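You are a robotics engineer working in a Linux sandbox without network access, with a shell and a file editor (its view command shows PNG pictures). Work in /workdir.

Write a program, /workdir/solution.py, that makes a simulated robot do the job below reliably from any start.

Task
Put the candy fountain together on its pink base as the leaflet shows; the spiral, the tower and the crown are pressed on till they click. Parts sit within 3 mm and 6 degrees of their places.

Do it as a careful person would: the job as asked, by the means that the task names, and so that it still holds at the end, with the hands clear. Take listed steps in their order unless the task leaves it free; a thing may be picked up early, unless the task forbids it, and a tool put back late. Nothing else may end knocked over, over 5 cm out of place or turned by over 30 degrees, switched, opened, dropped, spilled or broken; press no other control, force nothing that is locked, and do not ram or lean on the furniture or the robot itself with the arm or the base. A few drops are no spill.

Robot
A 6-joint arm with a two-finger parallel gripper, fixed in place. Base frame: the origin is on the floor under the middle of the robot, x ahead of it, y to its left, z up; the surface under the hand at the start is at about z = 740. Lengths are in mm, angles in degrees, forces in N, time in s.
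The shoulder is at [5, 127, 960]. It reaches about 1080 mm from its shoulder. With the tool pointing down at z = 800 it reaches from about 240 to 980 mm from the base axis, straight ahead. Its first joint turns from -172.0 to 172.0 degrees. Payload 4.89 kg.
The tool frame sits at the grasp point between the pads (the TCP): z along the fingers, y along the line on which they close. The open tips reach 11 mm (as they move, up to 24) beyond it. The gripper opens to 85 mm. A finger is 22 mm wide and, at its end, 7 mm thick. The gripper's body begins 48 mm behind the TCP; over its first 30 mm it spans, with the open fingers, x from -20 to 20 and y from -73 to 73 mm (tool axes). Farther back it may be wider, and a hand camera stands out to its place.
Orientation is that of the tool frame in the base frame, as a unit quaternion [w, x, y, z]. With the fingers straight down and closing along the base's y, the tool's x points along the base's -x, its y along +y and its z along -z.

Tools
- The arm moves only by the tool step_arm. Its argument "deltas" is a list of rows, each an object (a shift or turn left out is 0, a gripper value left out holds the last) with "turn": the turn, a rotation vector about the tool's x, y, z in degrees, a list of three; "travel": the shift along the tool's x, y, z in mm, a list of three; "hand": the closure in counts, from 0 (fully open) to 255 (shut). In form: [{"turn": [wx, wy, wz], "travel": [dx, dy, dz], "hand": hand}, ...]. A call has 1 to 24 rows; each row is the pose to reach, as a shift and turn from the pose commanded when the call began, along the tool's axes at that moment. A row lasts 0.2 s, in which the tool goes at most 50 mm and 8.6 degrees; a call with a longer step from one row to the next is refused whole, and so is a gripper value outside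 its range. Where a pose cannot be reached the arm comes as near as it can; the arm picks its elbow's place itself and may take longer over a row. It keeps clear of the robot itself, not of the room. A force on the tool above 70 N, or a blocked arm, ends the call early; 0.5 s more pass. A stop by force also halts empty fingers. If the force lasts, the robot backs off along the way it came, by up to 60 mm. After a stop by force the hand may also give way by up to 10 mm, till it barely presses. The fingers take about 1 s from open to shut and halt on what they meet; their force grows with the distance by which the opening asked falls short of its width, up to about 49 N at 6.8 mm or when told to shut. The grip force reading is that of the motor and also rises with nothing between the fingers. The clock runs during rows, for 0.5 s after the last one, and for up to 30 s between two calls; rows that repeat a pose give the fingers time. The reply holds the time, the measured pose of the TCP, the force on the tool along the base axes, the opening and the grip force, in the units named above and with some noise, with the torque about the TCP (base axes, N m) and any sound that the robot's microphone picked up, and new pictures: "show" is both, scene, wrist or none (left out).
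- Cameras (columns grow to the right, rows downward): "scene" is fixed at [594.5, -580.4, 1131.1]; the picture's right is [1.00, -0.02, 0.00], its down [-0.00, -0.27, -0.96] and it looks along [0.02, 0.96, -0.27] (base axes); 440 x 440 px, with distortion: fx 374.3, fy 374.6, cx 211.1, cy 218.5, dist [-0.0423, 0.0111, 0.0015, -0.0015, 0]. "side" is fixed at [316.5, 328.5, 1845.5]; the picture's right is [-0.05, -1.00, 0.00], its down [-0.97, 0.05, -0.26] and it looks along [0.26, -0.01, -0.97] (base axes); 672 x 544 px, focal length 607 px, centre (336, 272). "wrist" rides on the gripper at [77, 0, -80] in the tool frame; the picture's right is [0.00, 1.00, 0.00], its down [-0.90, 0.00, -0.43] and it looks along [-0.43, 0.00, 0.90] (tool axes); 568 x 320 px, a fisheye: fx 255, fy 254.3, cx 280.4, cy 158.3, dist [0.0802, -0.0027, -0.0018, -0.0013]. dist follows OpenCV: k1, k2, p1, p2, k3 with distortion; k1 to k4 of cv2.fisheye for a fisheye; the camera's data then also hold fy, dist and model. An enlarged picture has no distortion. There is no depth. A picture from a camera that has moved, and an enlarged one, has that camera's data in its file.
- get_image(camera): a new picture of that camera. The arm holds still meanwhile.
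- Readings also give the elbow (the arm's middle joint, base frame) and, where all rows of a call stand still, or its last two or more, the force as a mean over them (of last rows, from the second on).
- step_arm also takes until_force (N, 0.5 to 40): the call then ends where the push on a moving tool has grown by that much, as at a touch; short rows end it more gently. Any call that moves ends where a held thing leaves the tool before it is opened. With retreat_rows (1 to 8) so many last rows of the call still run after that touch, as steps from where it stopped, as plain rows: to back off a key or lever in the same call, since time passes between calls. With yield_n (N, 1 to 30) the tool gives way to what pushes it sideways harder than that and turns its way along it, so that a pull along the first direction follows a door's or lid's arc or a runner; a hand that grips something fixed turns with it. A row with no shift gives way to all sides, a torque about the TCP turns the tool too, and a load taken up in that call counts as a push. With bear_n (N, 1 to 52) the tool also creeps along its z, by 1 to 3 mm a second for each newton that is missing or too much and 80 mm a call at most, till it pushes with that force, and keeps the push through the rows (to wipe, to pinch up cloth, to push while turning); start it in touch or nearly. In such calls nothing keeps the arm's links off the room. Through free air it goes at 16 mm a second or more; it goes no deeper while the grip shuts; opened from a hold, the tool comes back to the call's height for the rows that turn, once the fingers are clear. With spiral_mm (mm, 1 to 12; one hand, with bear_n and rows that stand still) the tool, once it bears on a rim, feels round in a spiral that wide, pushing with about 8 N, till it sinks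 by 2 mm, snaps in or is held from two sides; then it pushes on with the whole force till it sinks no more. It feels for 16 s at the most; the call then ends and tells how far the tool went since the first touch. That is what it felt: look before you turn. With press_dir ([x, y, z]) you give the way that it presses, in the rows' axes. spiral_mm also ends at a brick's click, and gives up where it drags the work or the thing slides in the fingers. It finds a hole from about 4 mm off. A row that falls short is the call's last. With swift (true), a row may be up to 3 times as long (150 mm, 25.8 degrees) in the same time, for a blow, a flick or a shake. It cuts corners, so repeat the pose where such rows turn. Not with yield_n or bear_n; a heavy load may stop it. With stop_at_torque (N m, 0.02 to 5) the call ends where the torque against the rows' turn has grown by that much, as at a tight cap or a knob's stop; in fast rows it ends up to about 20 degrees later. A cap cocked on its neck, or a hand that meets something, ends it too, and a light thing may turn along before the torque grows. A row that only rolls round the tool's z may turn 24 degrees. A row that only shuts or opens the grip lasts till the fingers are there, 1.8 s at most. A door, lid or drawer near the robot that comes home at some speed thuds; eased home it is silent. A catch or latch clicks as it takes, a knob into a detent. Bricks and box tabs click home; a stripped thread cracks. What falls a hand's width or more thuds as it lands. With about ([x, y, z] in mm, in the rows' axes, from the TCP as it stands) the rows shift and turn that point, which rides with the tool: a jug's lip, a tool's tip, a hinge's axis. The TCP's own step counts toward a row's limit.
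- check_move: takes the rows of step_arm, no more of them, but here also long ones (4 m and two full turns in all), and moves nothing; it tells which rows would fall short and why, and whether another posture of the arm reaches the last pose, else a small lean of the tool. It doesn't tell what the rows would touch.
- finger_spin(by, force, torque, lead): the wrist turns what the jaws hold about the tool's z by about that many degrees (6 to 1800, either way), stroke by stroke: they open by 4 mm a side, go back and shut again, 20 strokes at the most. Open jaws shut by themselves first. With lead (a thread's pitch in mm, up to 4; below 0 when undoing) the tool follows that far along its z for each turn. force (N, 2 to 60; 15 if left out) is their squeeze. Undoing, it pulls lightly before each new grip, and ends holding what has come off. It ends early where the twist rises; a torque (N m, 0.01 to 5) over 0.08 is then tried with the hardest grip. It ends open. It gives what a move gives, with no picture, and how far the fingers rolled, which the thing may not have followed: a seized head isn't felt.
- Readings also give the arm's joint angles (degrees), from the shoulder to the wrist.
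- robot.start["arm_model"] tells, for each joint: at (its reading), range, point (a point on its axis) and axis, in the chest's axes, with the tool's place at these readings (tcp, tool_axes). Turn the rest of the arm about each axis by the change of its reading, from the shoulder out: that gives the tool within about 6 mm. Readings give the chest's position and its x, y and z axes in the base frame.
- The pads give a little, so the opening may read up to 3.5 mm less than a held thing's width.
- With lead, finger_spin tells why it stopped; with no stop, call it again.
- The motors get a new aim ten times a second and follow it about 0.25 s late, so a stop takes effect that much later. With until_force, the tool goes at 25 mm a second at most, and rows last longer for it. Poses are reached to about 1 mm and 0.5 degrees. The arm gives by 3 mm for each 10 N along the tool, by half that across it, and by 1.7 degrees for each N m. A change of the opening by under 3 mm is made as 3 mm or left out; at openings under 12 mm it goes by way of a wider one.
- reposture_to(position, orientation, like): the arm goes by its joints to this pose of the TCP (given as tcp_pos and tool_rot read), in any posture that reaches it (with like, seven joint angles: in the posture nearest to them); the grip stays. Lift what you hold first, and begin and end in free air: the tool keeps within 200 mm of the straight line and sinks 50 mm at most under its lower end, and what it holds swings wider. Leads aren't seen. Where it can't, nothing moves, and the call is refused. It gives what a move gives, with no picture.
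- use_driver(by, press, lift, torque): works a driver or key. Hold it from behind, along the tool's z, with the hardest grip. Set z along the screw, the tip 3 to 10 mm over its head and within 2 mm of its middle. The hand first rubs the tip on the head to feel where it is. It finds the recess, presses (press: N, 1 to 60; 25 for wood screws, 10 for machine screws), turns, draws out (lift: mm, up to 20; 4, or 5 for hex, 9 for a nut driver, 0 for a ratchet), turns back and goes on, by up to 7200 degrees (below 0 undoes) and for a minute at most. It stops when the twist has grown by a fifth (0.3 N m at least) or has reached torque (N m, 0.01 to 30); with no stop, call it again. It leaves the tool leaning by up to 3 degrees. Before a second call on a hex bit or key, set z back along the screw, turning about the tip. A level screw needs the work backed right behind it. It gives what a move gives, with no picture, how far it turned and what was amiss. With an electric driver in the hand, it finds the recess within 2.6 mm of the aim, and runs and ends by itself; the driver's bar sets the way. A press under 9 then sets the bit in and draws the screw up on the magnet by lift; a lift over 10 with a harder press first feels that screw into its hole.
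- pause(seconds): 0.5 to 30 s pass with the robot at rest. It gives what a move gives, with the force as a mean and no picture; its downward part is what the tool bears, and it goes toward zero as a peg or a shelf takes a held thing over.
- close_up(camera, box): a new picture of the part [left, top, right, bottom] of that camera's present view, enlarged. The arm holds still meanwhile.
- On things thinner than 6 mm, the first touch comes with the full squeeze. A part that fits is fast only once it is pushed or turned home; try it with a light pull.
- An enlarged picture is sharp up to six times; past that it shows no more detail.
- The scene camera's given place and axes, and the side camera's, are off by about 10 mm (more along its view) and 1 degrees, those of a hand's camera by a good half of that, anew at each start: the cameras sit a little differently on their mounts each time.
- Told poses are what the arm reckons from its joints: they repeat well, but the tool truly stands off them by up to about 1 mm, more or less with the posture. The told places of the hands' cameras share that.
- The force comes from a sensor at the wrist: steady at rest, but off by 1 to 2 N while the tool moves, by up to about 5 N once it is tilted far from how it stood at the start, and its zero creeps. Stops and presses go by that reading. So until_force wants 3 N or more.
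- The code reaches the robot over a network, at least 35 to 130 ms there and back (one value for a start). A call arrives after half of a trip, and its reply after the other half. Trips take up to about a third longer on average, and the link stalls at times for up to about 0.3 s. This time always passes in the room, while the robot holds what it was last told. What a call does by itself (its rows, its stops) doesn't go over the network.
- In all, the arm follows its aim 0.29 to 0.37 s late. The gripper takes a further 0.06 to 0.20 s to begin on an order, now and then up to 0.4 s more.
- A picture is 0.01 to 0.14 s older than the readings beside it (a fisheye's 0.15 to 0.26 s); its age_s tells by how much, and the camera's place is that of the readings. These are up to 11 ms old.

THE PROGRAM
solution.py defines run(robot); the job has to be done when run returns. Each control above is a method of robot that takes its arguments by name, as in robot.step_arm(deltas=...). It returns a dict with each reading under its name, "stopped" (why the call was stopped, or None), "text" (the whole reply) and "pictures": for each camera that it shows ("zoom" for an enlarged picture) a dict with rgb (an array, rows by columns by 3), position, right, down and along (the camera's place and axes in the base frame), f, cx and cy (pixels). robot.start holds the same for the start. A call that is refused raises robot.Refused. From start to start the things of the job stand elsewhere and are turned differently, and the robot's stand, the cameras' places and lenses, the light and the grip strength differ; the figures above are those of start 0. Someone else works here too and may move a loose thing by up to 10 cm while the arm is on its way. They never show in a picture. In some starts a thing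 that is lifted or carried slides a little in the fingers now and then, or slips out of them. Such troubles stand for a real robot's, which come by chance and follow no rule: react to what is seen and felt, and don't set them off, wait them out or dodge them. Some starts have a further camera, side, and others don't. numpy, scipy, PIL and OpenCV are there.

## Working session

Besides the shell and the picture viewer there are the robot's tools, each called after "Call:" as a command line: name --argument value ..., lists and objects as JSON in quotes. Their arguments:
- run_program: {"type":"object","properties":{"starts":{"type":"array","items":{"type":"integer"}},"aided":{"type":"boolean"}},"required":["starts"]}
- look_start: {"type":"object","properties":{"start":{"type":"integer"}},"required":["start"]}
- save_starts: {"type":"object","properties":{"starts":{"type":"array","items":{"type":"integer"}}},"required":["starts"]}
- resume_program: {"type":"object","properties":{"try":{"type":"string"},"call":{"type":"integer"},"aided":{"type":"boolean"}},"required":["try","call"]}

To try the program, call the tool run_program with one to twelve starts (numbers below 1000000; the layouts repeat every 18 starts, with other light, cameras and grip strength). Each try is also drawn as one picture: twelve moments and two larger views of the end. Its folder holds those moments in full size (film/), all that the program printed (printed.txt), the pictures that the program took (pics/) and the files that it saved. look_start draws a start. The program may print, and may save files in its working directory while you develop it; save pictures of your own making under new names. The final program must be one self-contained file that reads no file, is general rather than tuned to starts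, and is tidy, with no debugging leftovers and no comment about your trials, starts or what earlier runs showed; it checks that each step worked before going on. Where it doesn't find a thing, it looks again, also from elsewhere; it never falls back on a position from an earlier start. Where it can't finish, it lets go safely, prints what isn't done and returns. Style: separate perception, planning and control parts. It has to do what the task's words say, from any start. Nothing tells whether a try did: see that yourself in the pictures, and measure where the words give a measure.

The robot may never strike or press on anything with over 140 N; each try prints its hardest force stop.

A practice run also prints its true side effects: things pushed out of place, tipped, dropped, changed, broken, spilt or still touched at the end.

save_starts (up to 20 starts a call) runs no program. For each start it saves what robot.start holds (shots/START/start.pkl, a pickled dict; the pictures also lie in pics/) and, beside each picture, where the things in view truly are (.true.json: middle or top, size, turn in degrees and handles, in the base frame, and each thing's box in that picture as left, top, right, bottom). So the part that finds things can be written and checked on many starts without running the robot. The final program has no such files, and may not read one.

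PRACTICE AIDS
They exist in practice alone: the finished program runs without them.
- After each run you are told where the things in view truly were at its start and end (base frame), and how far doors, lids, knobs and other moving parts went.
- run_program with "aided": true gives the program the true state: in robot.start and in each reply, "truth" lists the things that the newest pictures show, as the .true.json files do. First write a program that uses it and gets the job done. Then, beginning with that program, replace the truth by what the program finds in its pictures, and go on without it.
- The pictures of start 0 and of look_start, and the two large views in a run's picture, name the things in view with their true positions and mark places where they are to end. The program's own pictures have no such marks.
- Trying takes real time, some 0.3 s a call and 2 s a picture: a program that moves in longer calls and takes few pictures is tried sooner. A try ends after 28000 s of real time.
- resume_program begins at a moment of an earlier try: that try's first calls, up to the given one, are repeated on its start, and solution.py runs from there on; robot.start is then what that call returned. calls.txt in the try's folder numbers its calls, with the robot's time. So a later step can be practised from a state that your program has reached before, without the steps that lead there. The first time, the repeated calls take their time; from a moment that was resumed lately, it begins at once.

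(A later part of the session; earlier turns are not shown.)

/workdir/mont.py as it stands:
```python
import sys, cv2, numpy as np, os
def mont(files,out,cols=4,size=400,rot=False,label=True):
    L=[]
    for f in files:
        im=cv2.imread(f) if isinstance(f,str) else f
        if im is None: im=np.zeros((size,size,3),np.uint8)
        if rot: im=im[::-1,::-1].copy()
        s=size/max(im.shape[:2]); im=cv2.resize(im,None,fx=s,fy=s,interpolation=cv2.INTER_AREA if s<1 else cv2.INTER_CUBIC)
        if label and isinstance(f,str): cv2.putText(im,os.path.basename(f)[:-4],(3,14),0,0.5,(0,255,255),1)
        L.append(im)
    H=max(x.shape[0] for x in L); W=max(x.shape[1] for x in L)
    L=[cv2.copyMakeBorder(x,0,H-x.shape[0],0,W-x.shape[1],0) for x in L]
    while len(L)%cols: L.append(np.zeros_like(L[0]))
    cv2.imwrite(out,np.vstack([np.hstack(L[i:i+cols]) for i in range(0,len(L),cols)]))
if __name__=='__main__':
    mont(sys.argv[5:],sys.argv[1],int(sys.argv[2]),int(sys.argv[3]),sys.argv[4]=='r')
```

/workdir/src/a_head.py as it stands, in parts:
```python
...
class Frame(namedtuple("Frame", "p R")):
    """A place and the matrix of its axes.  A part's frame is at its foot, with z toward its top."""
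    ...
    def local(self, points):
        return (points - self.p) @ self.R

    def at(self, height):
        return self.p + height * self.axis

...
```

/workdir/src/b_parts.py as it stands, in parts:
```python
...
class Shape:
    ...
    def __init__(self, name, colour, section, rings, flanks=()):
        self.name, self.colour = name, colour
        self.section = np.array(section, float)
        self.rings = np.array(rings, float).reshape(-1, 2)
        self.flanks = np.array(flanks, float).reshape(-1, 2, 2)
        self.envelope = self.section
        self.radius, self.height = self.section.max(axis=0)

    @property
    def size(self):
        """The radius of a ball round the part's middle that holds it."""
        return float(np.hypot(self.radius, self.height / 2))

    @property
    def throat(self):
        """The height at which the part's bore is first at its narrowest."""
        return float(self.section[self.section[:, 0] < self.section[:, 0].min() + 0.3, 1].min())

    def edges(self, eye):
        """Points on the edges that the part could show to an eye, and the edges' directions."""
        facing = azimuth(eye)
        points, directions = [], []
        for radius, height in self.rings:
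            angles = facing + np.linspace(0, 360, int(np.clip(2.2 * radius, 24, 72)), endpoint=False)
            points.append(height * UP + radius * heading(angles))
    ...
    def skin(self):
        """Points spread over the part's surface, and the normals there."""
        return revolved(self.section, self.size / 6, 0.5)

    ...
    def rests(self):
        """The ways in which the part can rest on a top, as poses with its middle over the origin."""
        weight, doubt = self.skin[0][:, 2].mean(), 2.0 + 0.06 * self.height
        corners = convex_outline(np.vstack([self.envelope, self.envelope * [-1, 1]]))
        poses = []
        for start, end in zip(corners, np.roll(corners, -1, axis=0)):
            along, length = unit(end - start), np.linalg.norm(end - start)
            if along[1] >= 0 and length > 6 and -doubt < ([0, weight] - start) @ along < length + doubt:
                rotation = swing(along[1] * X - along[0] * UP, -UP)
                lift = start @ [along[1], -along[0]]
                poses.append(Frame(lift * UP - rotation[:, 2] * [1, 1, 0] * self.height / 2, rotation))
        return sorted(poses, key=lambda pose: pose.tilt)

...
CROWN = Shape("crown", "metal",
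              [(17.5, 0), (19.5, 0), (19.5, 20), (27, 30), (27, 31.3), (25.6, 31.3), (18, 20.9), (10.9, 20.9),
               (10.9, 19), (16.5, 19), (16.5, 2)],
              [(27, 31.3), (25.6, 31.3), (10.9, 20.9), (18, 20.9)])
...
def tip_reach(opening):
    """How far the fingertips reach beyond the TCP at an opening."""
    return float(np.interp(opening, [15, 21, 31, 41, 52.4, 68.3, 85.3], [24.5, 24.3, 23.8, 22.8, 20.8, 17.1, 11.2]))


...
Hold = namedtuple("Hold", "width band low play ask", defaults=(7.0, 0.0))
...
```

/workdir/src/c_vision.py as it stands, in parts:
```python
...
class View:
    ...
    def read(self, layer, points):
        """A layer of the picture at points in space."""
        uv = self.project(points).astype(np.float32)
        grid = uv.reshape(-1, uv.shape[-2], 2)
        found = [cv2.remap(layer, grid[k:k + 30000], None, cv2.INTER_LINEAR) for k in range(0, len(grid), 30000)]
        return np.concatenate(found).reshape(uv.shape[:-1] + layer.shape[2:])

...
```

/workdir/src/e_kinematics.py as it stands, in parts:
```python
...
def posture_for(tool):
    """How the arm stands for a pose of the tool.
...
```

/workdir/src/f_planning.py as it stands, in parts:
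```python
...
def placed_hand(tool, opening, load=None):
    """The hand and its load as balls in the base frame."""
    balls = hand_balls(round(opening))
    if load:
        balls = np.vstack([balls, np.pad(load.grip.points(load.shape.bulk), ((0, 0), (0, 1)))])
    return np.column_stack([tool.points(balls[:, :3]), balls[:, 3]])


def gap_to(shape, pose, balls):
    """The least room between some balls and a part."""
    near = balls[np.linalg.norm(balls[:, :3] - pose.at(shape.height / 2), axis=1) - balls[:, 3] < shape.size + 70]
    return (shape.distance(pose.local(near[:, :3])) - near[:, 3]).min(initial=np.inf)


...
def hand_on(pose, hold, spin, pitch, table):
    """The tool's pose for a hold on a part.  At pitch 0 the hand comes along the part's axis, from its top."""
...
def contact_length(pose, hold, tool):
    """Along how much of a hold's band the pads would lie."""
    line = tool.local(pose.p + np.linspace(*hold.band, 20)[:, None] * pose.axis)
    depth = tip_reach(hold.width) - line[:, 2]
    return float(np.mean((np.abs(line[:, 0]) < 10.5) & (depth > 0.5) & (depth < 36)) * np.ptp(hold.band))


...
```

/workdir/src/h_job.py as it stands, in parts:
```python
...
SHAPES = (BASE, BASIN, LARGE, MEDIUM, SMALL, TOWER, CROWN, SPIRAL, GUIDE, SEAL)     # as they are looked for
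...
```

View /workdir/runs/021_start183/map01.png

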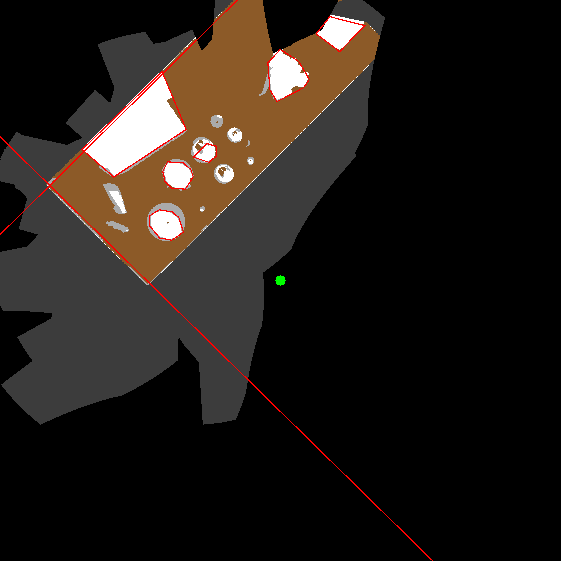

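```bash
cd /workdir && cut -c1-200 runs/021_start194/log.txt | awk 'NR>220' | head -32; echo; cut -c1-200 runs/021_start185/log.txt | grep -n -A14 "do seal" | head -40;  cut -c1-200 runs/021_start185/log.txt | grep -A24 "do tower"
```

```text
[310   575s] take crown
[310   575s]   grasp (39, -30, array([ 962.3, -433.4,  766.1]), array([-33.8, -29.9,  88.1,  -3.2])) 0.3s
[313   578s]   v103 fit_resting crown m=0.85 n=163 [ 964.5 -434.3  739.1] tilt 0.1  err [ 0.5 -0.3 -1.3] tt 0
[315   585s]    arm 255 [ 962.8 -433.2  766.1] F [ 0.6  0.6 -0.5] o 53.2 
[317   588s] !! SETBACK in take the fingers didn't close on it
[317   588s] recover crown
[317   588s] locate crown
[320   592s]   v104 fit_resting crown m=0.83 n=167 [ 964.8 -434.3  739. ] tilt 0.1  err [ 0.8 -0.4 -1.4] tt 0
[320   592s] take crown
[320   592s]   grasp (39, -30, array([ 962.7, -433.1,  766.1]), array([-33.8, -29.8,  88.1,  -3.2])) 0.3s
[323   595s]   v105 fit_resting crown m=0.86 n=163 [ 964.7 -434.1  739.5] tilt 0.1  err [ 0.7 -0.2 -0.9] tt 0
[325   601s]    arm 255 [ 962.3 -433.9  767.4] F [0.4 0.5 2.1] o 53.2 
[327   605s] !! SETBACK in take the fingers didn't close on it
[327   605s] recover crown
[327   605s] locate crown
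[330   608s]   v106 fit_resting crown m=0.82 n=167 [ 964.3 -435.1  738.8] tilt 0.1  err [ 0.3 -0.1 -1.6] tt 0
[330   608s] take crown
[330   608s]   grasp (39, -30, array([ 962. , -433.8,  766.1]), array([-33.8, -29.8,  88.1,  -3.2])) 0.3s
[333   611s]   v107 fit_resting crown m=0.86 n=163 [ 964.8 -435.3  739.5] tilt 0.1  err [ 0.7 -0.3 -0.8] tt 0
[335   618s]    arm 255 [ 962.6 -433.9  767. ] F [0.7 1.  0. ] o 53.2 
[337   622s] !! SETBACK in take the fingers didn't close on it
[337   622s] recover crown
[337   622s] locate crown
[340   624s]   v108 fit_resting crown m=0.83 n=167 [ 964.5 -434.8  738.7] tilt 0.1  err [ 0.5 -0.8 -1.7] tt 0
[340   624s] take crown
[340   624s]   grasp (39, -30, array([ 962.2, -433.5,  766.1]), array([-33.8, -29.8,  88.1,  -3.2])) 0.3s
[343   628s]   v109 fit_resting crown m=0.86 n=163 [ 964.8 -434.7  739. ] tilt 0.1  err [ 0.8 -0.7 -1.4] tt 0
[345   635s]    arm 255 [ 962.7 -433.4  766.2] F [ 1.1  1.1 -0.2] o 53.2 
[347   639s] !! SETBACK in take the fingers didn't close on it
[347   639s] recover crown
[347   639s] locate crown
[350   642s]   v110 fit_resting crown m=0.83 n=167 [ 965.3 -434.9  739. ] tilt 0.1  err [ 0.3  0.1 -1.4] tt 0

44:[ 88   152s] do seal
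45-[ 88   152s] locate seal
46-[ 90   154s]   v43 fit_resting seal m=0.94 n=65 [404.1 473.6 739.5] tilt 0.0  err [ 1.1 -0.4 -0. ] tt 0
47-[ 90   154s] take seal
48-[ 90   154s]   grasp (20, 0, array([404.1, 473.6, 765.5]), array([40.8, -0. , 90. ,  0.8])) 0.4s
49-[ 93   158s]   v44 fit_resting seal m=0.94 n=65 [404.  473.8 739.4] tilt 0.0  err [ 1.  -0.2 -0.1] tt 0
50-[ 95   164s]    arm 200 [403.7 473.7 765.9] F [-0.6 -0.2  0.1] o 16.4 
51-[ 97   167s] !! SETBACK in take the fingers didn't close on it
52-[ 97   167s] recover seal
53-[ 97   167s] locate seal
54-[100   170s]   v45 fit_resting seal m=0.94 n=65 [404.3 473.5 739.4] tilt 0.1  err [ 0.3 -0.5 -0.1] tt 0
55-[100   170s] take seal
56-[100   170s]   grasp (20, 0, array([404.2, 473.5, 765.5]), array([40.8, -0.1, 90. ,  0.8])) 0.1s
57-[103   174s]   v46 fit_resting seal m=0.94 n=65 [403.9 473.3 739.1] tilt 0.0  err [-0.1 -0.7 -0.4] tt 0
58-[105   179s]    arm 200 [403.7 473.1 766. ] F [-0.2  0.2  0.7] o 19.2 
[151   254s] do tower
[151   254s] locate tower
[153   257s]   v60 fit_resting tower m=0.50 n=226 [416.  552.2 767.3] tilt 93.7  err [-0.2 -1.5 -1.8] tt 90
[153   257s]   stands True colour 1.00 wood 0.94
[153   257s] take tower
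[153   257s]   grasp (32, -90, array([501.3, 634.6, 773.4]), array([45.2,  3.7, 89.9,  1.1])) 1.1s
[156   262s]   v61 fit_resting tower m=0.52 n=164 [416.5 552.7 767.8] tilt 94.3  err [ 0.3 -1.1 -2. ] tt 90
[156   262s]   stands True colour 1.00 wood 0.98
[158   268s]    arm 255 [502.  634.1 773.7] F [-0.1  0.2  0.4] o 31.7 
[159   270s] set_down tower
[162   278s]   v62 fit_held tower m=0.86 n=132 [472.3 673.4 792.3] tilt 92.4 slid [ 0.6  0.6 -6. ] 4.5deg err [ 0.7 -0.4 -1.3] tt 93
[163   282s]    arm {'until_force': 4.0} [450.3 555.4 765.5] F [ 0.1 -0.3  1. ] o 31.7 stopped in row 16: TOUCH
[165   285s] locate tower
[169   295s]   v63 fit_resting tower m=0.58 n=248 [470.9 675.6 768.3] tilt 94.1  err [ 0.5 -0.3 -1.2] tt 90
[169   295s] take tower
[169   295s]   grasp (38, 45, array([452. , 571.7, 770. ]), array([ 35. , -43.7,  63. , -38.5])) 0.2s
[172   300s]   v64 fit_resting tower m=0.34 n=260 [473.3 674.5 765.1] tilt 97.1  err [ 2.9 -1.1 -7.8] tt 90
[172   300s]   stands False colour 0.64 wood 0.77
[172   300s] !! SETBACK in take it is no longer where it was
[172   300s] recover tower
[172   300s] locate tower
[175   305s]   v65 fit_resting tower m=0.56 n=248 [471.1 675.6 768.1] tilt 94.3  err [ 0.7 -0.3 -1.7] tt 90
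[175   305s]   stands True colour 0.99 wood 1.00
[175   305s] take tower
[175   305s]   grasp (38, 45, array([452.1, 571. , 770. ]), array([ 34.8, -43.9,  62.8, -38.5])) 0.2s
```

```bash
cd /workdir && cut -c1-200 runs/021_start181/log.txt | grep -A60 "do tower"; echo; cut -c1-200 runs/021_start188/log.txt | grep -i "tower" | head -30
```

```text
[138   227s] do tower
[138   227s] locate tower
[140   231s]   v58 fit_resting tower m=0.59 n=197 [435.1 507.4 770.5] tilt 95.1  err [ 1.9  0.9 -0.1] tt 90
[140   231s] take tower
[140   231s]   grasp (38, -45, array([335.2, 529.1, 767.9]), array([  67.2,  -12.3,  138.9, -106.1])) 0.3s
[144   239s]   v59 fit_resting tower m=0.42 n=252 [435.4 508.5 771.2] tilt 95.6  err [ 2.   0.6 -0.1] tt 90
[144   239s]   stands False colour 0.93 wood 1.00
[144   239s] !! SETBACK in take it is no longer where it was
[144   239s] recover tower
[144   239s] locate tower
[148   247s]   v60 fit_resting tower m=0.61 n=197 [435.  507.4 769.5] tilt 94.6  err [ 1.8  0.9 -0.6] tt 90
[148   247s] take tower
[148   247s]   grasp (38, 45, array([335. , 529. , 767.7]), array([ 67.1, -12.4, 138.4,  73.7])) 0.2s
[151   255s]   v61 fit_resting tower m=0.38 n=256 [434.6 505.4 768.5] tilt 97.0  err [ 1.6 -1.7 -4.3] tt 90
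[151   255s]   stands False colour 0.77 wood 0.85
[151   255s] !! SETBACK in take it is no longer where it was
[151   255s] recover tower
[151   255s] locate tower
[154   262s]   v62 fit_resting tower m=0.61 n=197 [435.3 507.2 770.1] tilt 94.8  err [ 2.1  0.7 -0.3] tt 90
[154   262s] take tower
[154   262s]   grasp (38, -45, array([335.4, 528.9, 767.8]), array([  67.1,  -12.4,  138.6, -106.3])) 0.2s
[158   270s]   v63 fit_resting tower m=0.43 n=250 [435.6 508.6 771.3] tilt 95.8  err [ 2.2  0.7 -0.2] tt 90
[158   270s]   stands True colour 0.94 wood 1.00
[160   278s]    arm 255 [334.6 528.7 767.4] F [-0.7 -1.   2.2] o 37.4 
[161   280s] set_down tower
[163   288s]    arm  [361.1 520.5 885.8] F [-0.2 -1.3  1.8] o 2.1 stopped in row 7: the held thing left the tool; the commanded pose is now the measured one
[163   288s] !! SETBACK in set_down it slipped out of the fingers
[163   288s] recover tower
[164   289s]   ~truth moved fountain tower [325.0, 258.0, 278.0] -> [559.0, 870.0, 25.0] 90
[164   289s]    arm 219 [361.1 520.5 885.8] F [-0.4 -1.4  1.9] o 11.9 heard: thud, thud
[164   289s] locate tower
[167   295s]   v64 fit_resting tower m=0.01 n=264 [367.3 511.5 739.6] tilt 0.1  err [-191.9 -358.5  778.5] tt 90
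[167   295s]   stands False colour 0.00 wood 1.00
[167   295s] scan [368.4 513.2 804.5]
[169   296s] look_over
[175   308s] scan [1089.9   31.6  740. ]
[177   312s] scan [1091.    75.4  740. ]
[179   316s] scan [1088.8   39.5  740. ]
[181   319s] scan [1089.3   39.5  740. ]
[183   322s] scan [1089.3   39.5  740. ]
[185   325s] scan [1089.3   39.5  740. ]
[187   328s] scan [1089.3   39.5  740. ]
[189   331s] scan [1089.3   39.5  740. ]
[191   334s] searched ['tower'] missing ['tower']
[191   334s] !! SETBACK in locate the tower wasn't found
[191   334s] recover tower
[191   334s] inspect tower
[194   344s]   v77 group m=0.64 n=332 shift [-0.   0.   0.3]
[195   344s]   v78 fit_seated tower m=0.12 n=260 [598.8 567.7 795.7] tilt 0.1 off along 0.52 across 0.55 z -0.00 err [  39.7 -302.4  834.6] tt 90
[196   344s]   v79 fit_threaded tower m=0.37 n=138 [588.6 571.5 930.1] tilt 5.6 off along 1.89 across 7.61 z 134.01 err [  35.5 -296.5  968.6] tt 90
[196   344s] locate tower
[196   344s] look_over
[202   355s] scan [1091.8   25.6  740. ]
[204   360s] scan [1088.3   18.   740. ]
[206   362s] scan [1090.3   18.6  740. ]
[208   365s] scan [1089.6   18.7  740. ]
[210   368s] scan [1089.7   18.5  740. ]
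[212   371s] scan [1090.    19.3  740. ]
[214   374s] scan [1090.    19.3  740. ]
[216   376s] scan [1090.    19.3  740. ]
[218   379s] searched ['tower'] missing ['tower']

[ 99   181s] searched ['basin', 'large tier', 'medium tier'] missing ['tower']
[123   231s] searched ['tower'] missing ['tower']
[197   350s] do tower
[197   350s] inspect tower
[200   351s]   v87 fit_seated tower m=0.09 n=260 [595.  532.3 794. ] tilt 0.7 off along 0.79 across -1.05 z 0.00 err [ 126.3 -376.    92.9] tt 90
[201   351s]   v88 fit_threaded tower m=0.24 n=219 [592.4 539.4 895.5] tilt 1.0 off along 2.46 across 4.71 z 101.56 err [ 123.6 -370.6  194.4] tt 90
[201   351s] locate tower
[225   397s] searched ['tower'] missing ['tower']
[225   397s] !! SETBACK in locate the tower wasn't found
[225   397s] recover tower
[225   397s] inspect tower
[229   405s]   v101 fit_seated tower m=0.07 n=260 [593.  531.1 794.8] tilt 0.6 off along -1.57 across -0.46 z 0.00 err [ 124.3 -377.3   93.7] tt 90
[230   405s]   v102 fit_threaded tower m=0.22 n=222 [591.4 537.1 894.9] tilt 0.3 off along 0.85 across 4.45 z 100.06 err [ 122.7 -372.1  193.8] tt 90
[230   405s] locate tower
[254   450s] searched ['tower'] missing ['tower']
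[254   450s] !! SETBACK in locate the tower wasn't found
[254   450s] recover tower
[254   450s] inspect tower
[258   459s]   v115 fit_seated tower m=0.09 n=260 [593.5 531.  794.9] tilt 1.2 off along -1.23 across -0.22 z 0.00 err [ 124.5 -376.6   93.8] tt 90
[259   459s]   v116 fit_threaded tower m=0.22 n=235 [590.4 541.4 896.5] tilt 4.7 off along -1.02 across 5.02 z 101.41 err [ 121.1 -372.7  195.2] tt 90
[259   459s] locate tower
[283   506s] searched ['tower'] missing ['tower']
[283   506s] !! SETBACK in locate the tower wasn't found
[283   506s] recover tower
[283   506s] inspect tower
[287   515s]   v129 fit_seated tower m=0.09 n=262 [594.8 531.9 795. ] tilt 0.3 off along -0.40 across -1.16 z 0.00 err [ 125.8 -376.8   93.9] tt 90
[288   515s]   v130 fit_threaded tower m=0.24 n=226 [591.8 537.9 895.6] tilt 0.4 off along 1.17 across 4.61 z 100.62 err [ 123.  -371.5  194.5] tt 90
[288   515s] locate tower
[312   564s] searched ['tower'] missing ['tower']
[312   564s] !! SETBACK in locate the tower wasn't found
```

```bash
cd /workdir && python3 - <<'E'
from mont import mont
import glob
fs=[glob.glob(f'runs/021_start{s}/o{i:03d}_*')[0] for s,i in ((181,58),(181,59),(181,61),(185,63),(185,64),(194,63))]
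mont(fs,'view/a.png',3,600)
E
```

```text
(no output)
```

View /workdir/view/a.png

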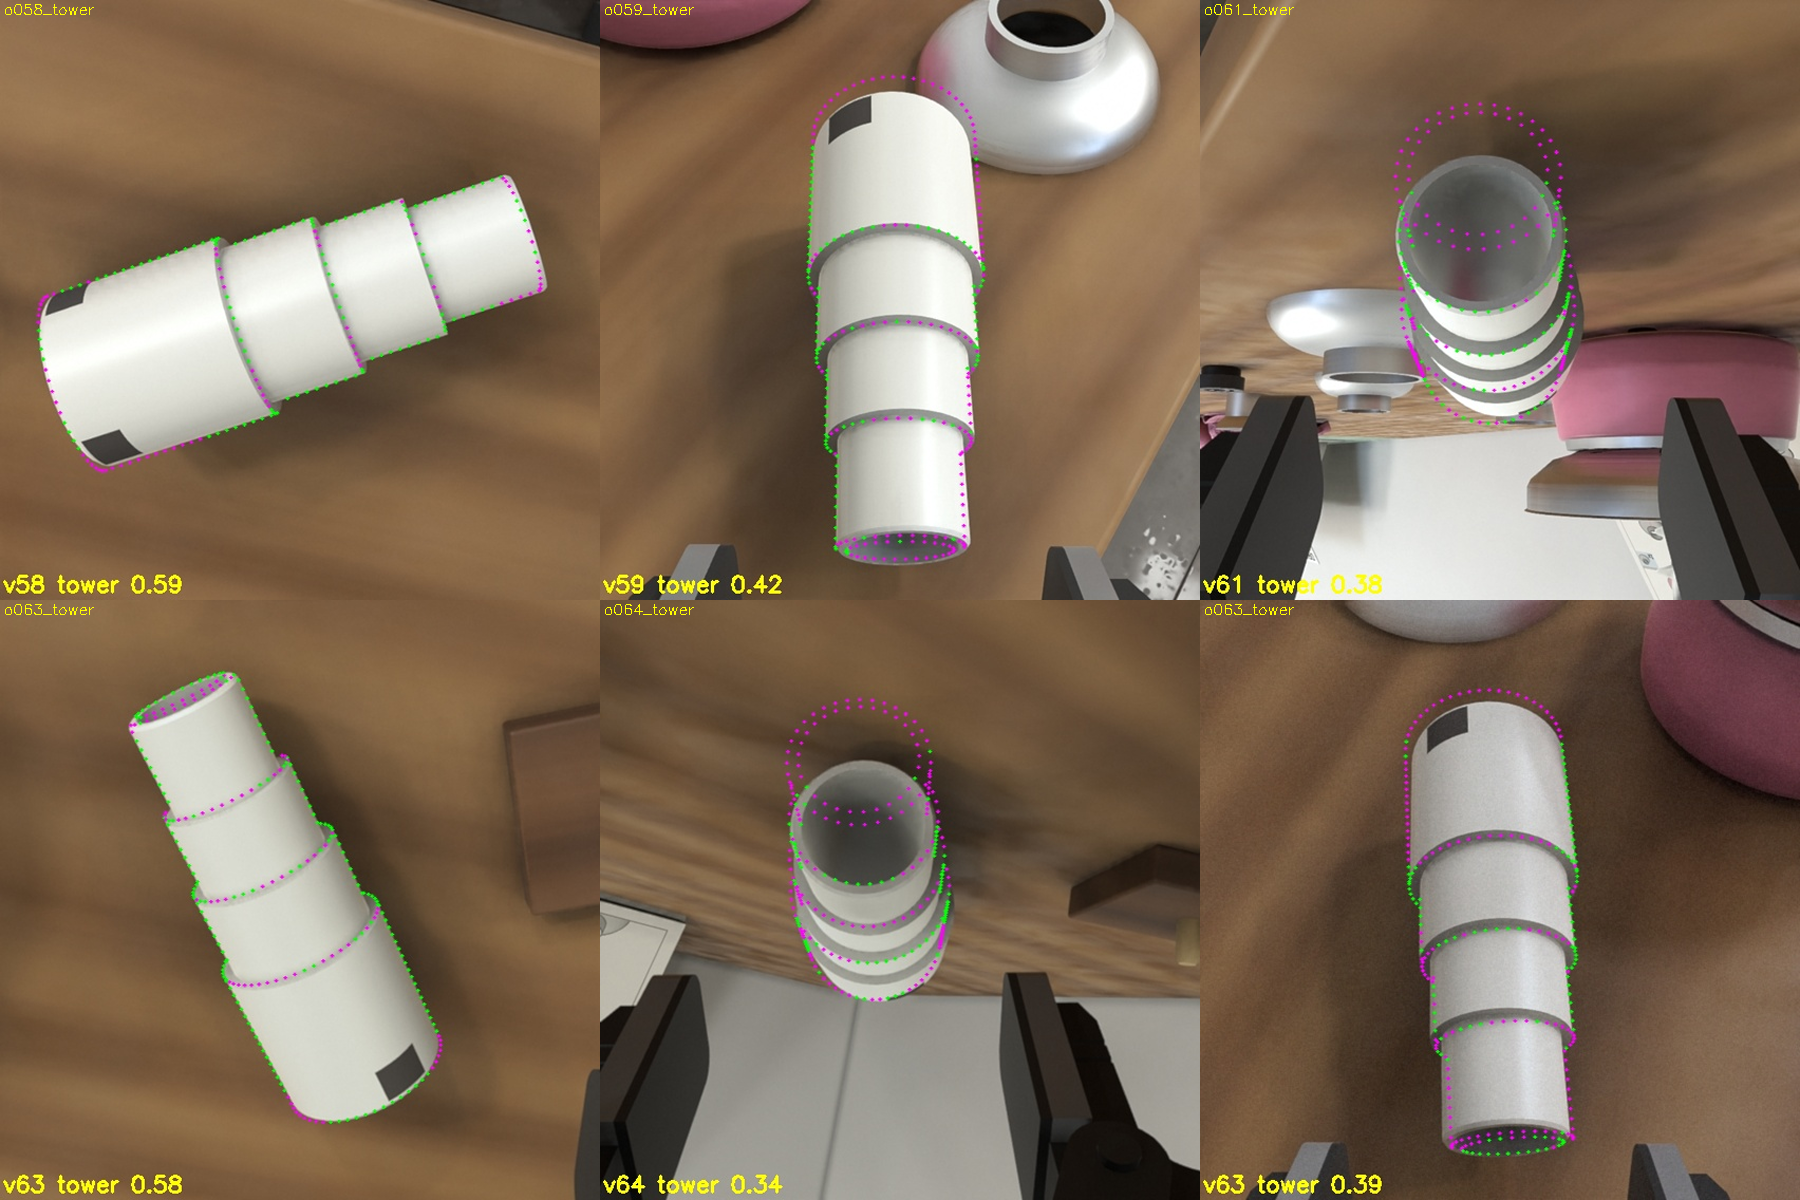

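View /workdir/runs/021_start181/film.png

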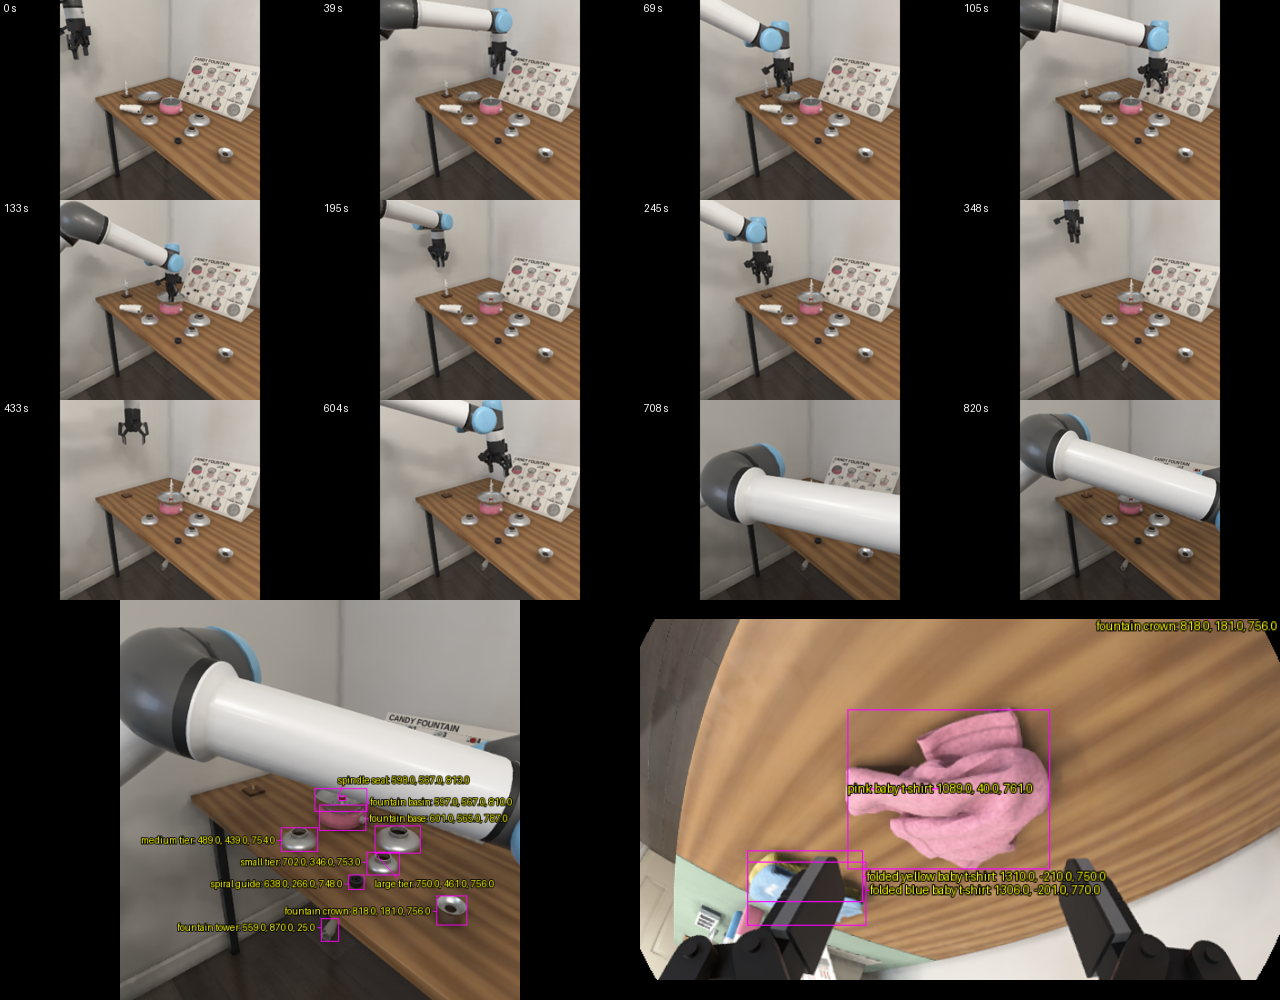

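```bash
cd /workdir && cat > t16.py <<'E'
from dev import *
for s in SHAPES: print(s.name,'w %.1f'%s.skin[0][:,2].mean(),[(round(r.tilt),round(r.at(s.height/2)[2],1)) for r in s.rests])
E
python3 t16.py; grep -n "left the tool" runs/*/log.txt runs/*/printed.txt | cut -c1-200; cat t10.py
```

```text
base w 36.1 [(0, np.float64(47.5)), (90, np.float64(82.0)), (145, np.float64(40.5))]
basin w 14.2 [(0, np.float64(18.0)), (180, np.float64(18.0))]
large tier w 14.6 [(0, np.float64(15.8)), (180, np.float64(16.1))]
medium tier w 12.8 [(0, np.float64(14.2)), (180, np.float64(14.5))]
small tier w 11.0 [(0, np.float64(12.7)), (129, np.float64(23.4)), (180, np.float64(13.0))]
tower w 60.7 [(0, np.float64(63.9)), (97, np.float64(23.2)), (180, np.float64(63.9))]
crown w 18.2 [(0, np.float64(15.6)), (76, np.float64(22.7)), (180, np.float64(15.6))]
spiral w 54.6 [(0, np.float64(55.8)), (90, np.float64(12.0))]
guide w 9.0 [(0, np.float64(8.0)), (90, np.float64(16.0)), (180, np.float64(8.0))]
seal w 4.5 [(0, np.float64(4.5)), (90, np.float64(10.0)), (180, np.float64(4.5))]
runs/018_start0/log.txt:152:[240   415s]    arm  [357.  686.2 826.8] F [-0.7 -1.6 -0.3] o 29.9 stopped in row 8: the held thing left the tool; the commanded pose is now the measured one
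runs/018_start0/log.txt:153:[240   415s] !! SETBACK in take stopped in row 8: the held thing left the tool; the commanded pose is now the measured one
runs/018_start0/log.txt:265:[417   725s]    arm  [649.  185.4 832.7] F [ 0.1 -0.3  0. ] o 24.1 stopped in row 4: the held thing left the tool; the commanded pose is now the measured one
runs/018_start0/log.txt:266:[417   725s] !! SETBACK in put_on stopped in row 4: the held thing left the tool; the commanded pose is now the measured one
runs/018_start0/log.txt:302:[468   803s]    arm  [703.3 261.4 831.5] F [0.1 0.5 0.4] o 27.2 stopped in row 9: the held thing left the tool; the commanded pose is now the measured one
runs/018_start0/log.txt:303:[468   803s] !! SETBACK in put_on stopped in row 9: the held thing left the tool; the commanded pose is now the measured one
runs/020_start121/log.txt:108:[196   523s]    arm 200 [ 519.6 -530.6  766.3] F [0.1 0.7 0.2] o 19.2 stopped in row 1: the held thing left the tool; the commanded pose is now the measured one
runs/021_start181/log.txt:111:[163   288s]    arm  [361.1 520.5 885.8] F [-0.2 -1.3  1.8] o 2.1 stopped in row 7: the held thing left the tool; the commanded pose is now the measured one
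runs/021_start193/log.txt:50:[ 94   166s]    arm 200 [ 471.3 -540.   767.9] F [-0.4 -0.8  0. ] o 19.2 stopped in row 1: the held thing left the tool; the commanded pose is now the measured one
runs/021_start194/log.txt:139:[207   396s]    arm  [ 791.1 -165.7  957.7] F [-0.1  0.  -0.7] o 21.9 stopped in row 5: the held thing left the tool; the commanded pose is now the measured one
runs/006_start0/printed.txt:3:basin lift 14.2 [480.3, 559.1, 793.1] F [0.0, -0.1, -0.2] T [0.0, -0.01, -0.01] o 0.0 20.8 | ['stopped in row 4: the held thing left the tool; the commanded pose is now t
runs/018_start0/printed.txt:1:tower: stopped in row 8: the held thing left the tool; the commanded pose is now the measured one
runs/018_start0/printed.txt:3:medium tier: stopped in row 4: the held thing left the tool; the commanded pose is now the measured one
runs/018_start0/printed.txt:4:small tier: stopped in row 9: the held thing left the tool; the commanded pose is now the measured one
from dev import *
import sys
N={'fountain base':BASE,'fountain basin':BASIN,'spindle seal':SEAL,'spiral feeder':SPIRAL,'fountain tower':TOWER,'large tier':LARGE,'medium tier':MEDIUM,'small tier':SMALL,'spiral guide':GUIDE,'fountain crown':CROWN}
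def room_of(s):
    T={}
    for f in glob.glob(f'shots/{s}/pics/*.true.json'):
        for t in json.load(open(f))['things']: T[t['name']]=t
    room=Room()
    for k,sh in N.items():
        t=T[k]; c=np.r_[t['centre'][:2],740]
        room.parts[sh]=Frame(c,turn(UP,t['yaw']))@ways_to_rest(sh,True)[0]
    room.parts[PEG]=Frame(room.parts[SPIRAL].p-12*UP,np.eye(3))
    return room
if __name__=='__main__':
  for s in map(int,sys.argv[1:]):
    room=room_of(s); b=room.parts[BASE].p
    places=lattice(around(1000,30),around(1000,30),[740]); places=places[np.linalg.norm(places-b,axis=1)<400]
    cam=Frame(np.array([77,0,-80.]),np.array([[0,1,0],[-.903,0,-.43],[-.43,0,.903]]).T)
    for step in STEPS:
        t=time.time(); pose=room.parts[step.shape]; g=plan_grasp(room,step,pose); t1=time.time()-t
        if not g: print(s,step.shape.name,'NO GRASP'); continue
        t=time.time(); v=viewpoint(room,cam,pose.at(10),250,65,0,85); r=route(room,v,approach_to(g.tool),g.hold.width+14); t2=time.time()-t
        msg=''
        n=regrasps_left(step,g.hold,g.pitch)
        load=Load(step.shape,g.tool.inverse@room.parts.pop(step.shape))
        if n:
            t=time.time(); goal=plan_set_down(room,places,step,g.tool.shifted(50*UP),g.hold.width,load)
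            r2=route(room,g.tool.shifted(50*UP),goal.shifted(25*UP),g.hold.width,load)
            msg=f'set down {(goal@load.grip).p} tilt {(goal@load.grip).tilt:.0f} ang {posture_for(goal).angles} {len(r2)} {time.time()-t:.1f}s'
        if n or t1+t2>1: print(s,step.shape.name,g.hold.width,g.pitch,posture_for(g.tool).angles,f'{t1:.1f} {t2:.1f} {len(r)}',msg)
```

```bash
cd /workdir && python3 - <<'E'
import re
p='src/b_parts.py'; s=open(p).read()
s=s.replace('''    @property
    def throat(self):''','''    @property
    def balance(self):
        """The height of the part's centre of gravity."""
        (r1, h1), (r2, h2) = self.section.T, np.roll(self.section, -1, axis=0).T
        areas = r1 * h2 - r2 * h1
        return float(areas @ (2 * r1 * h1 + r1 * h2 + r2 * h1 + 2 * r2 * h2) / (4 * areas @ (r1 + r2)))

    @property
    def throat(self):''')
s=s.replace('''        weight, doubt = self.skin[0][:, 2].mean(), 2.0 + 0.06 * self.height
''','')
s=s.replace("-doubt < ([0, weight] - start) @ along < length + doubt:","-3 < ([0, self.balance] - start) @ along < length + 3:")
open(p,'w').write(s)
E
cat >> t16.py <<'E'
print([(s.name,round(s.balance,1)) for s in SHAPES])
pose=Frame(np.array([964.5,-434.6,739.]),np.eye(3))
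for low in (19,15,12):
  hold=Hold(54,(30,31.3),low)
  for pitch in (0,-15,-30,-45):
    tool=hand_on(pose,hold,-28,pitch,739.)
    print(low,pitch,'ease %.0f'%posture_for(tool).ease,'contact %.1f'%contact_length(pose,hold,tool),'own %.1f'%gap_to(CROWN,pose,placed_hand(Frame(tool.at(-3.),tool.R),68)),'shut %.1f'%gap_to(CROWN,pose,placed_hand(tool,57)), tool.local(pose.at(30.6)), tip_reach(54))
E
python3 t16.py
```

```text
base w 36.1 [(0, np.float64(47.5)), (90, np.float64(82.0)), (145, np.float64(40.5))]
basin w 14.2 [(0, np.float64(18.0)), (180, np.float64(18.0))]
large tier w 14.6 [(0, np.float64(15.8)), (180, np.float64(16.1))]
medium tier w 12.8 [(0, np.float64(14.2)), (180, np.float64(14.5))]
small tier w 11.0 [(0, np.float64(12.7)), (129, np.float64(23.4)), (180, np.float64(13.0))]
tower w 60.7 [(0, np.float64(63.9)), (90, np.float64(25.0)), (97, np.float64(23.2)), (180, np.float64(63.9))]
crown w 18.2 [(0, np.float64(15.6)), (76, np.float64(22.7)), (180, np.float64(15.6))]
spiral w 54.6 [(0, np.float64(55.8)), (90, np.float64(12.0))]
guide w 9.0 [(0, np.float64(8.0)), (90, np.float64(16.0)), (180, np.float64(8.0))]
seal w 4.5 [(0, np.float64(4.5)), (90, np.float64(10.0)), (180, np.float64(4.5))]
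[('base', 26.4), ('basin', 12.8), ('large tier', 16.4), ('medium tier', 14.8), ('small tier', 13.4), ('tower', 46.1), ('crown', 16.0), ('spiral', 41.1), ('guide', 9.0), ('seal', 4.5)]
19 0 ease -87 contact 1.3 own 8.5 shut 1.8 [0.   0.   8.83] 20.427672955974842
19 -15 ease -26 contact 1.3 own 7.6 shut 2.6 [ 3.98 -0.   10.3 ] 20.427672955974842
19 -30 ease 24 contact 1.3 own 7.7 shut 2.2 [ 5.61 -0.   10.14] 20.427672955974842
19 -45 ease 57 contact 1.3 own 7.5 shut 2.9 [ 4.37 -0.   10.65] 20.427672955974842
15 0 ease -86 contact 1.3 own 7.5 shut 2.2 [0.   0.   4.83] 20.427672955974842
15 -15 ease -26 contact 1.3 own 8.4 shut 1.7 [ 2.95 -0.    6.43] 20.427672955974842
15 -30 ease 24 contact 1.3 own 8.2 shut 1.9 [ 3.61 -0.    6.68] 20.427672955974842
15 -45 ease 57 contact 1.3 own 8.0 shut 1.8 [ 1.54 -0.    7.83] 20.427672955974842
12 0 ease -86 contact 1.3 own 7.0 shut 4.0 [0.   0.   1.83] 20.427672955974842
12 -15 ease -26 contact 1.3 own 7.3 shut 2.7 [ 2.17 -0.    3.54] 20.427672955974842
12 -30 ease 24 contact 1.3 own 7.5 shut 1.9 [ 2.11 -0.    4.08] 20.427672955974842
12 -45 ease 57 contact 1.3 own 7.4 shut 1.7 [-0.58 -0.    5.7 ] 20.427672955974842
```

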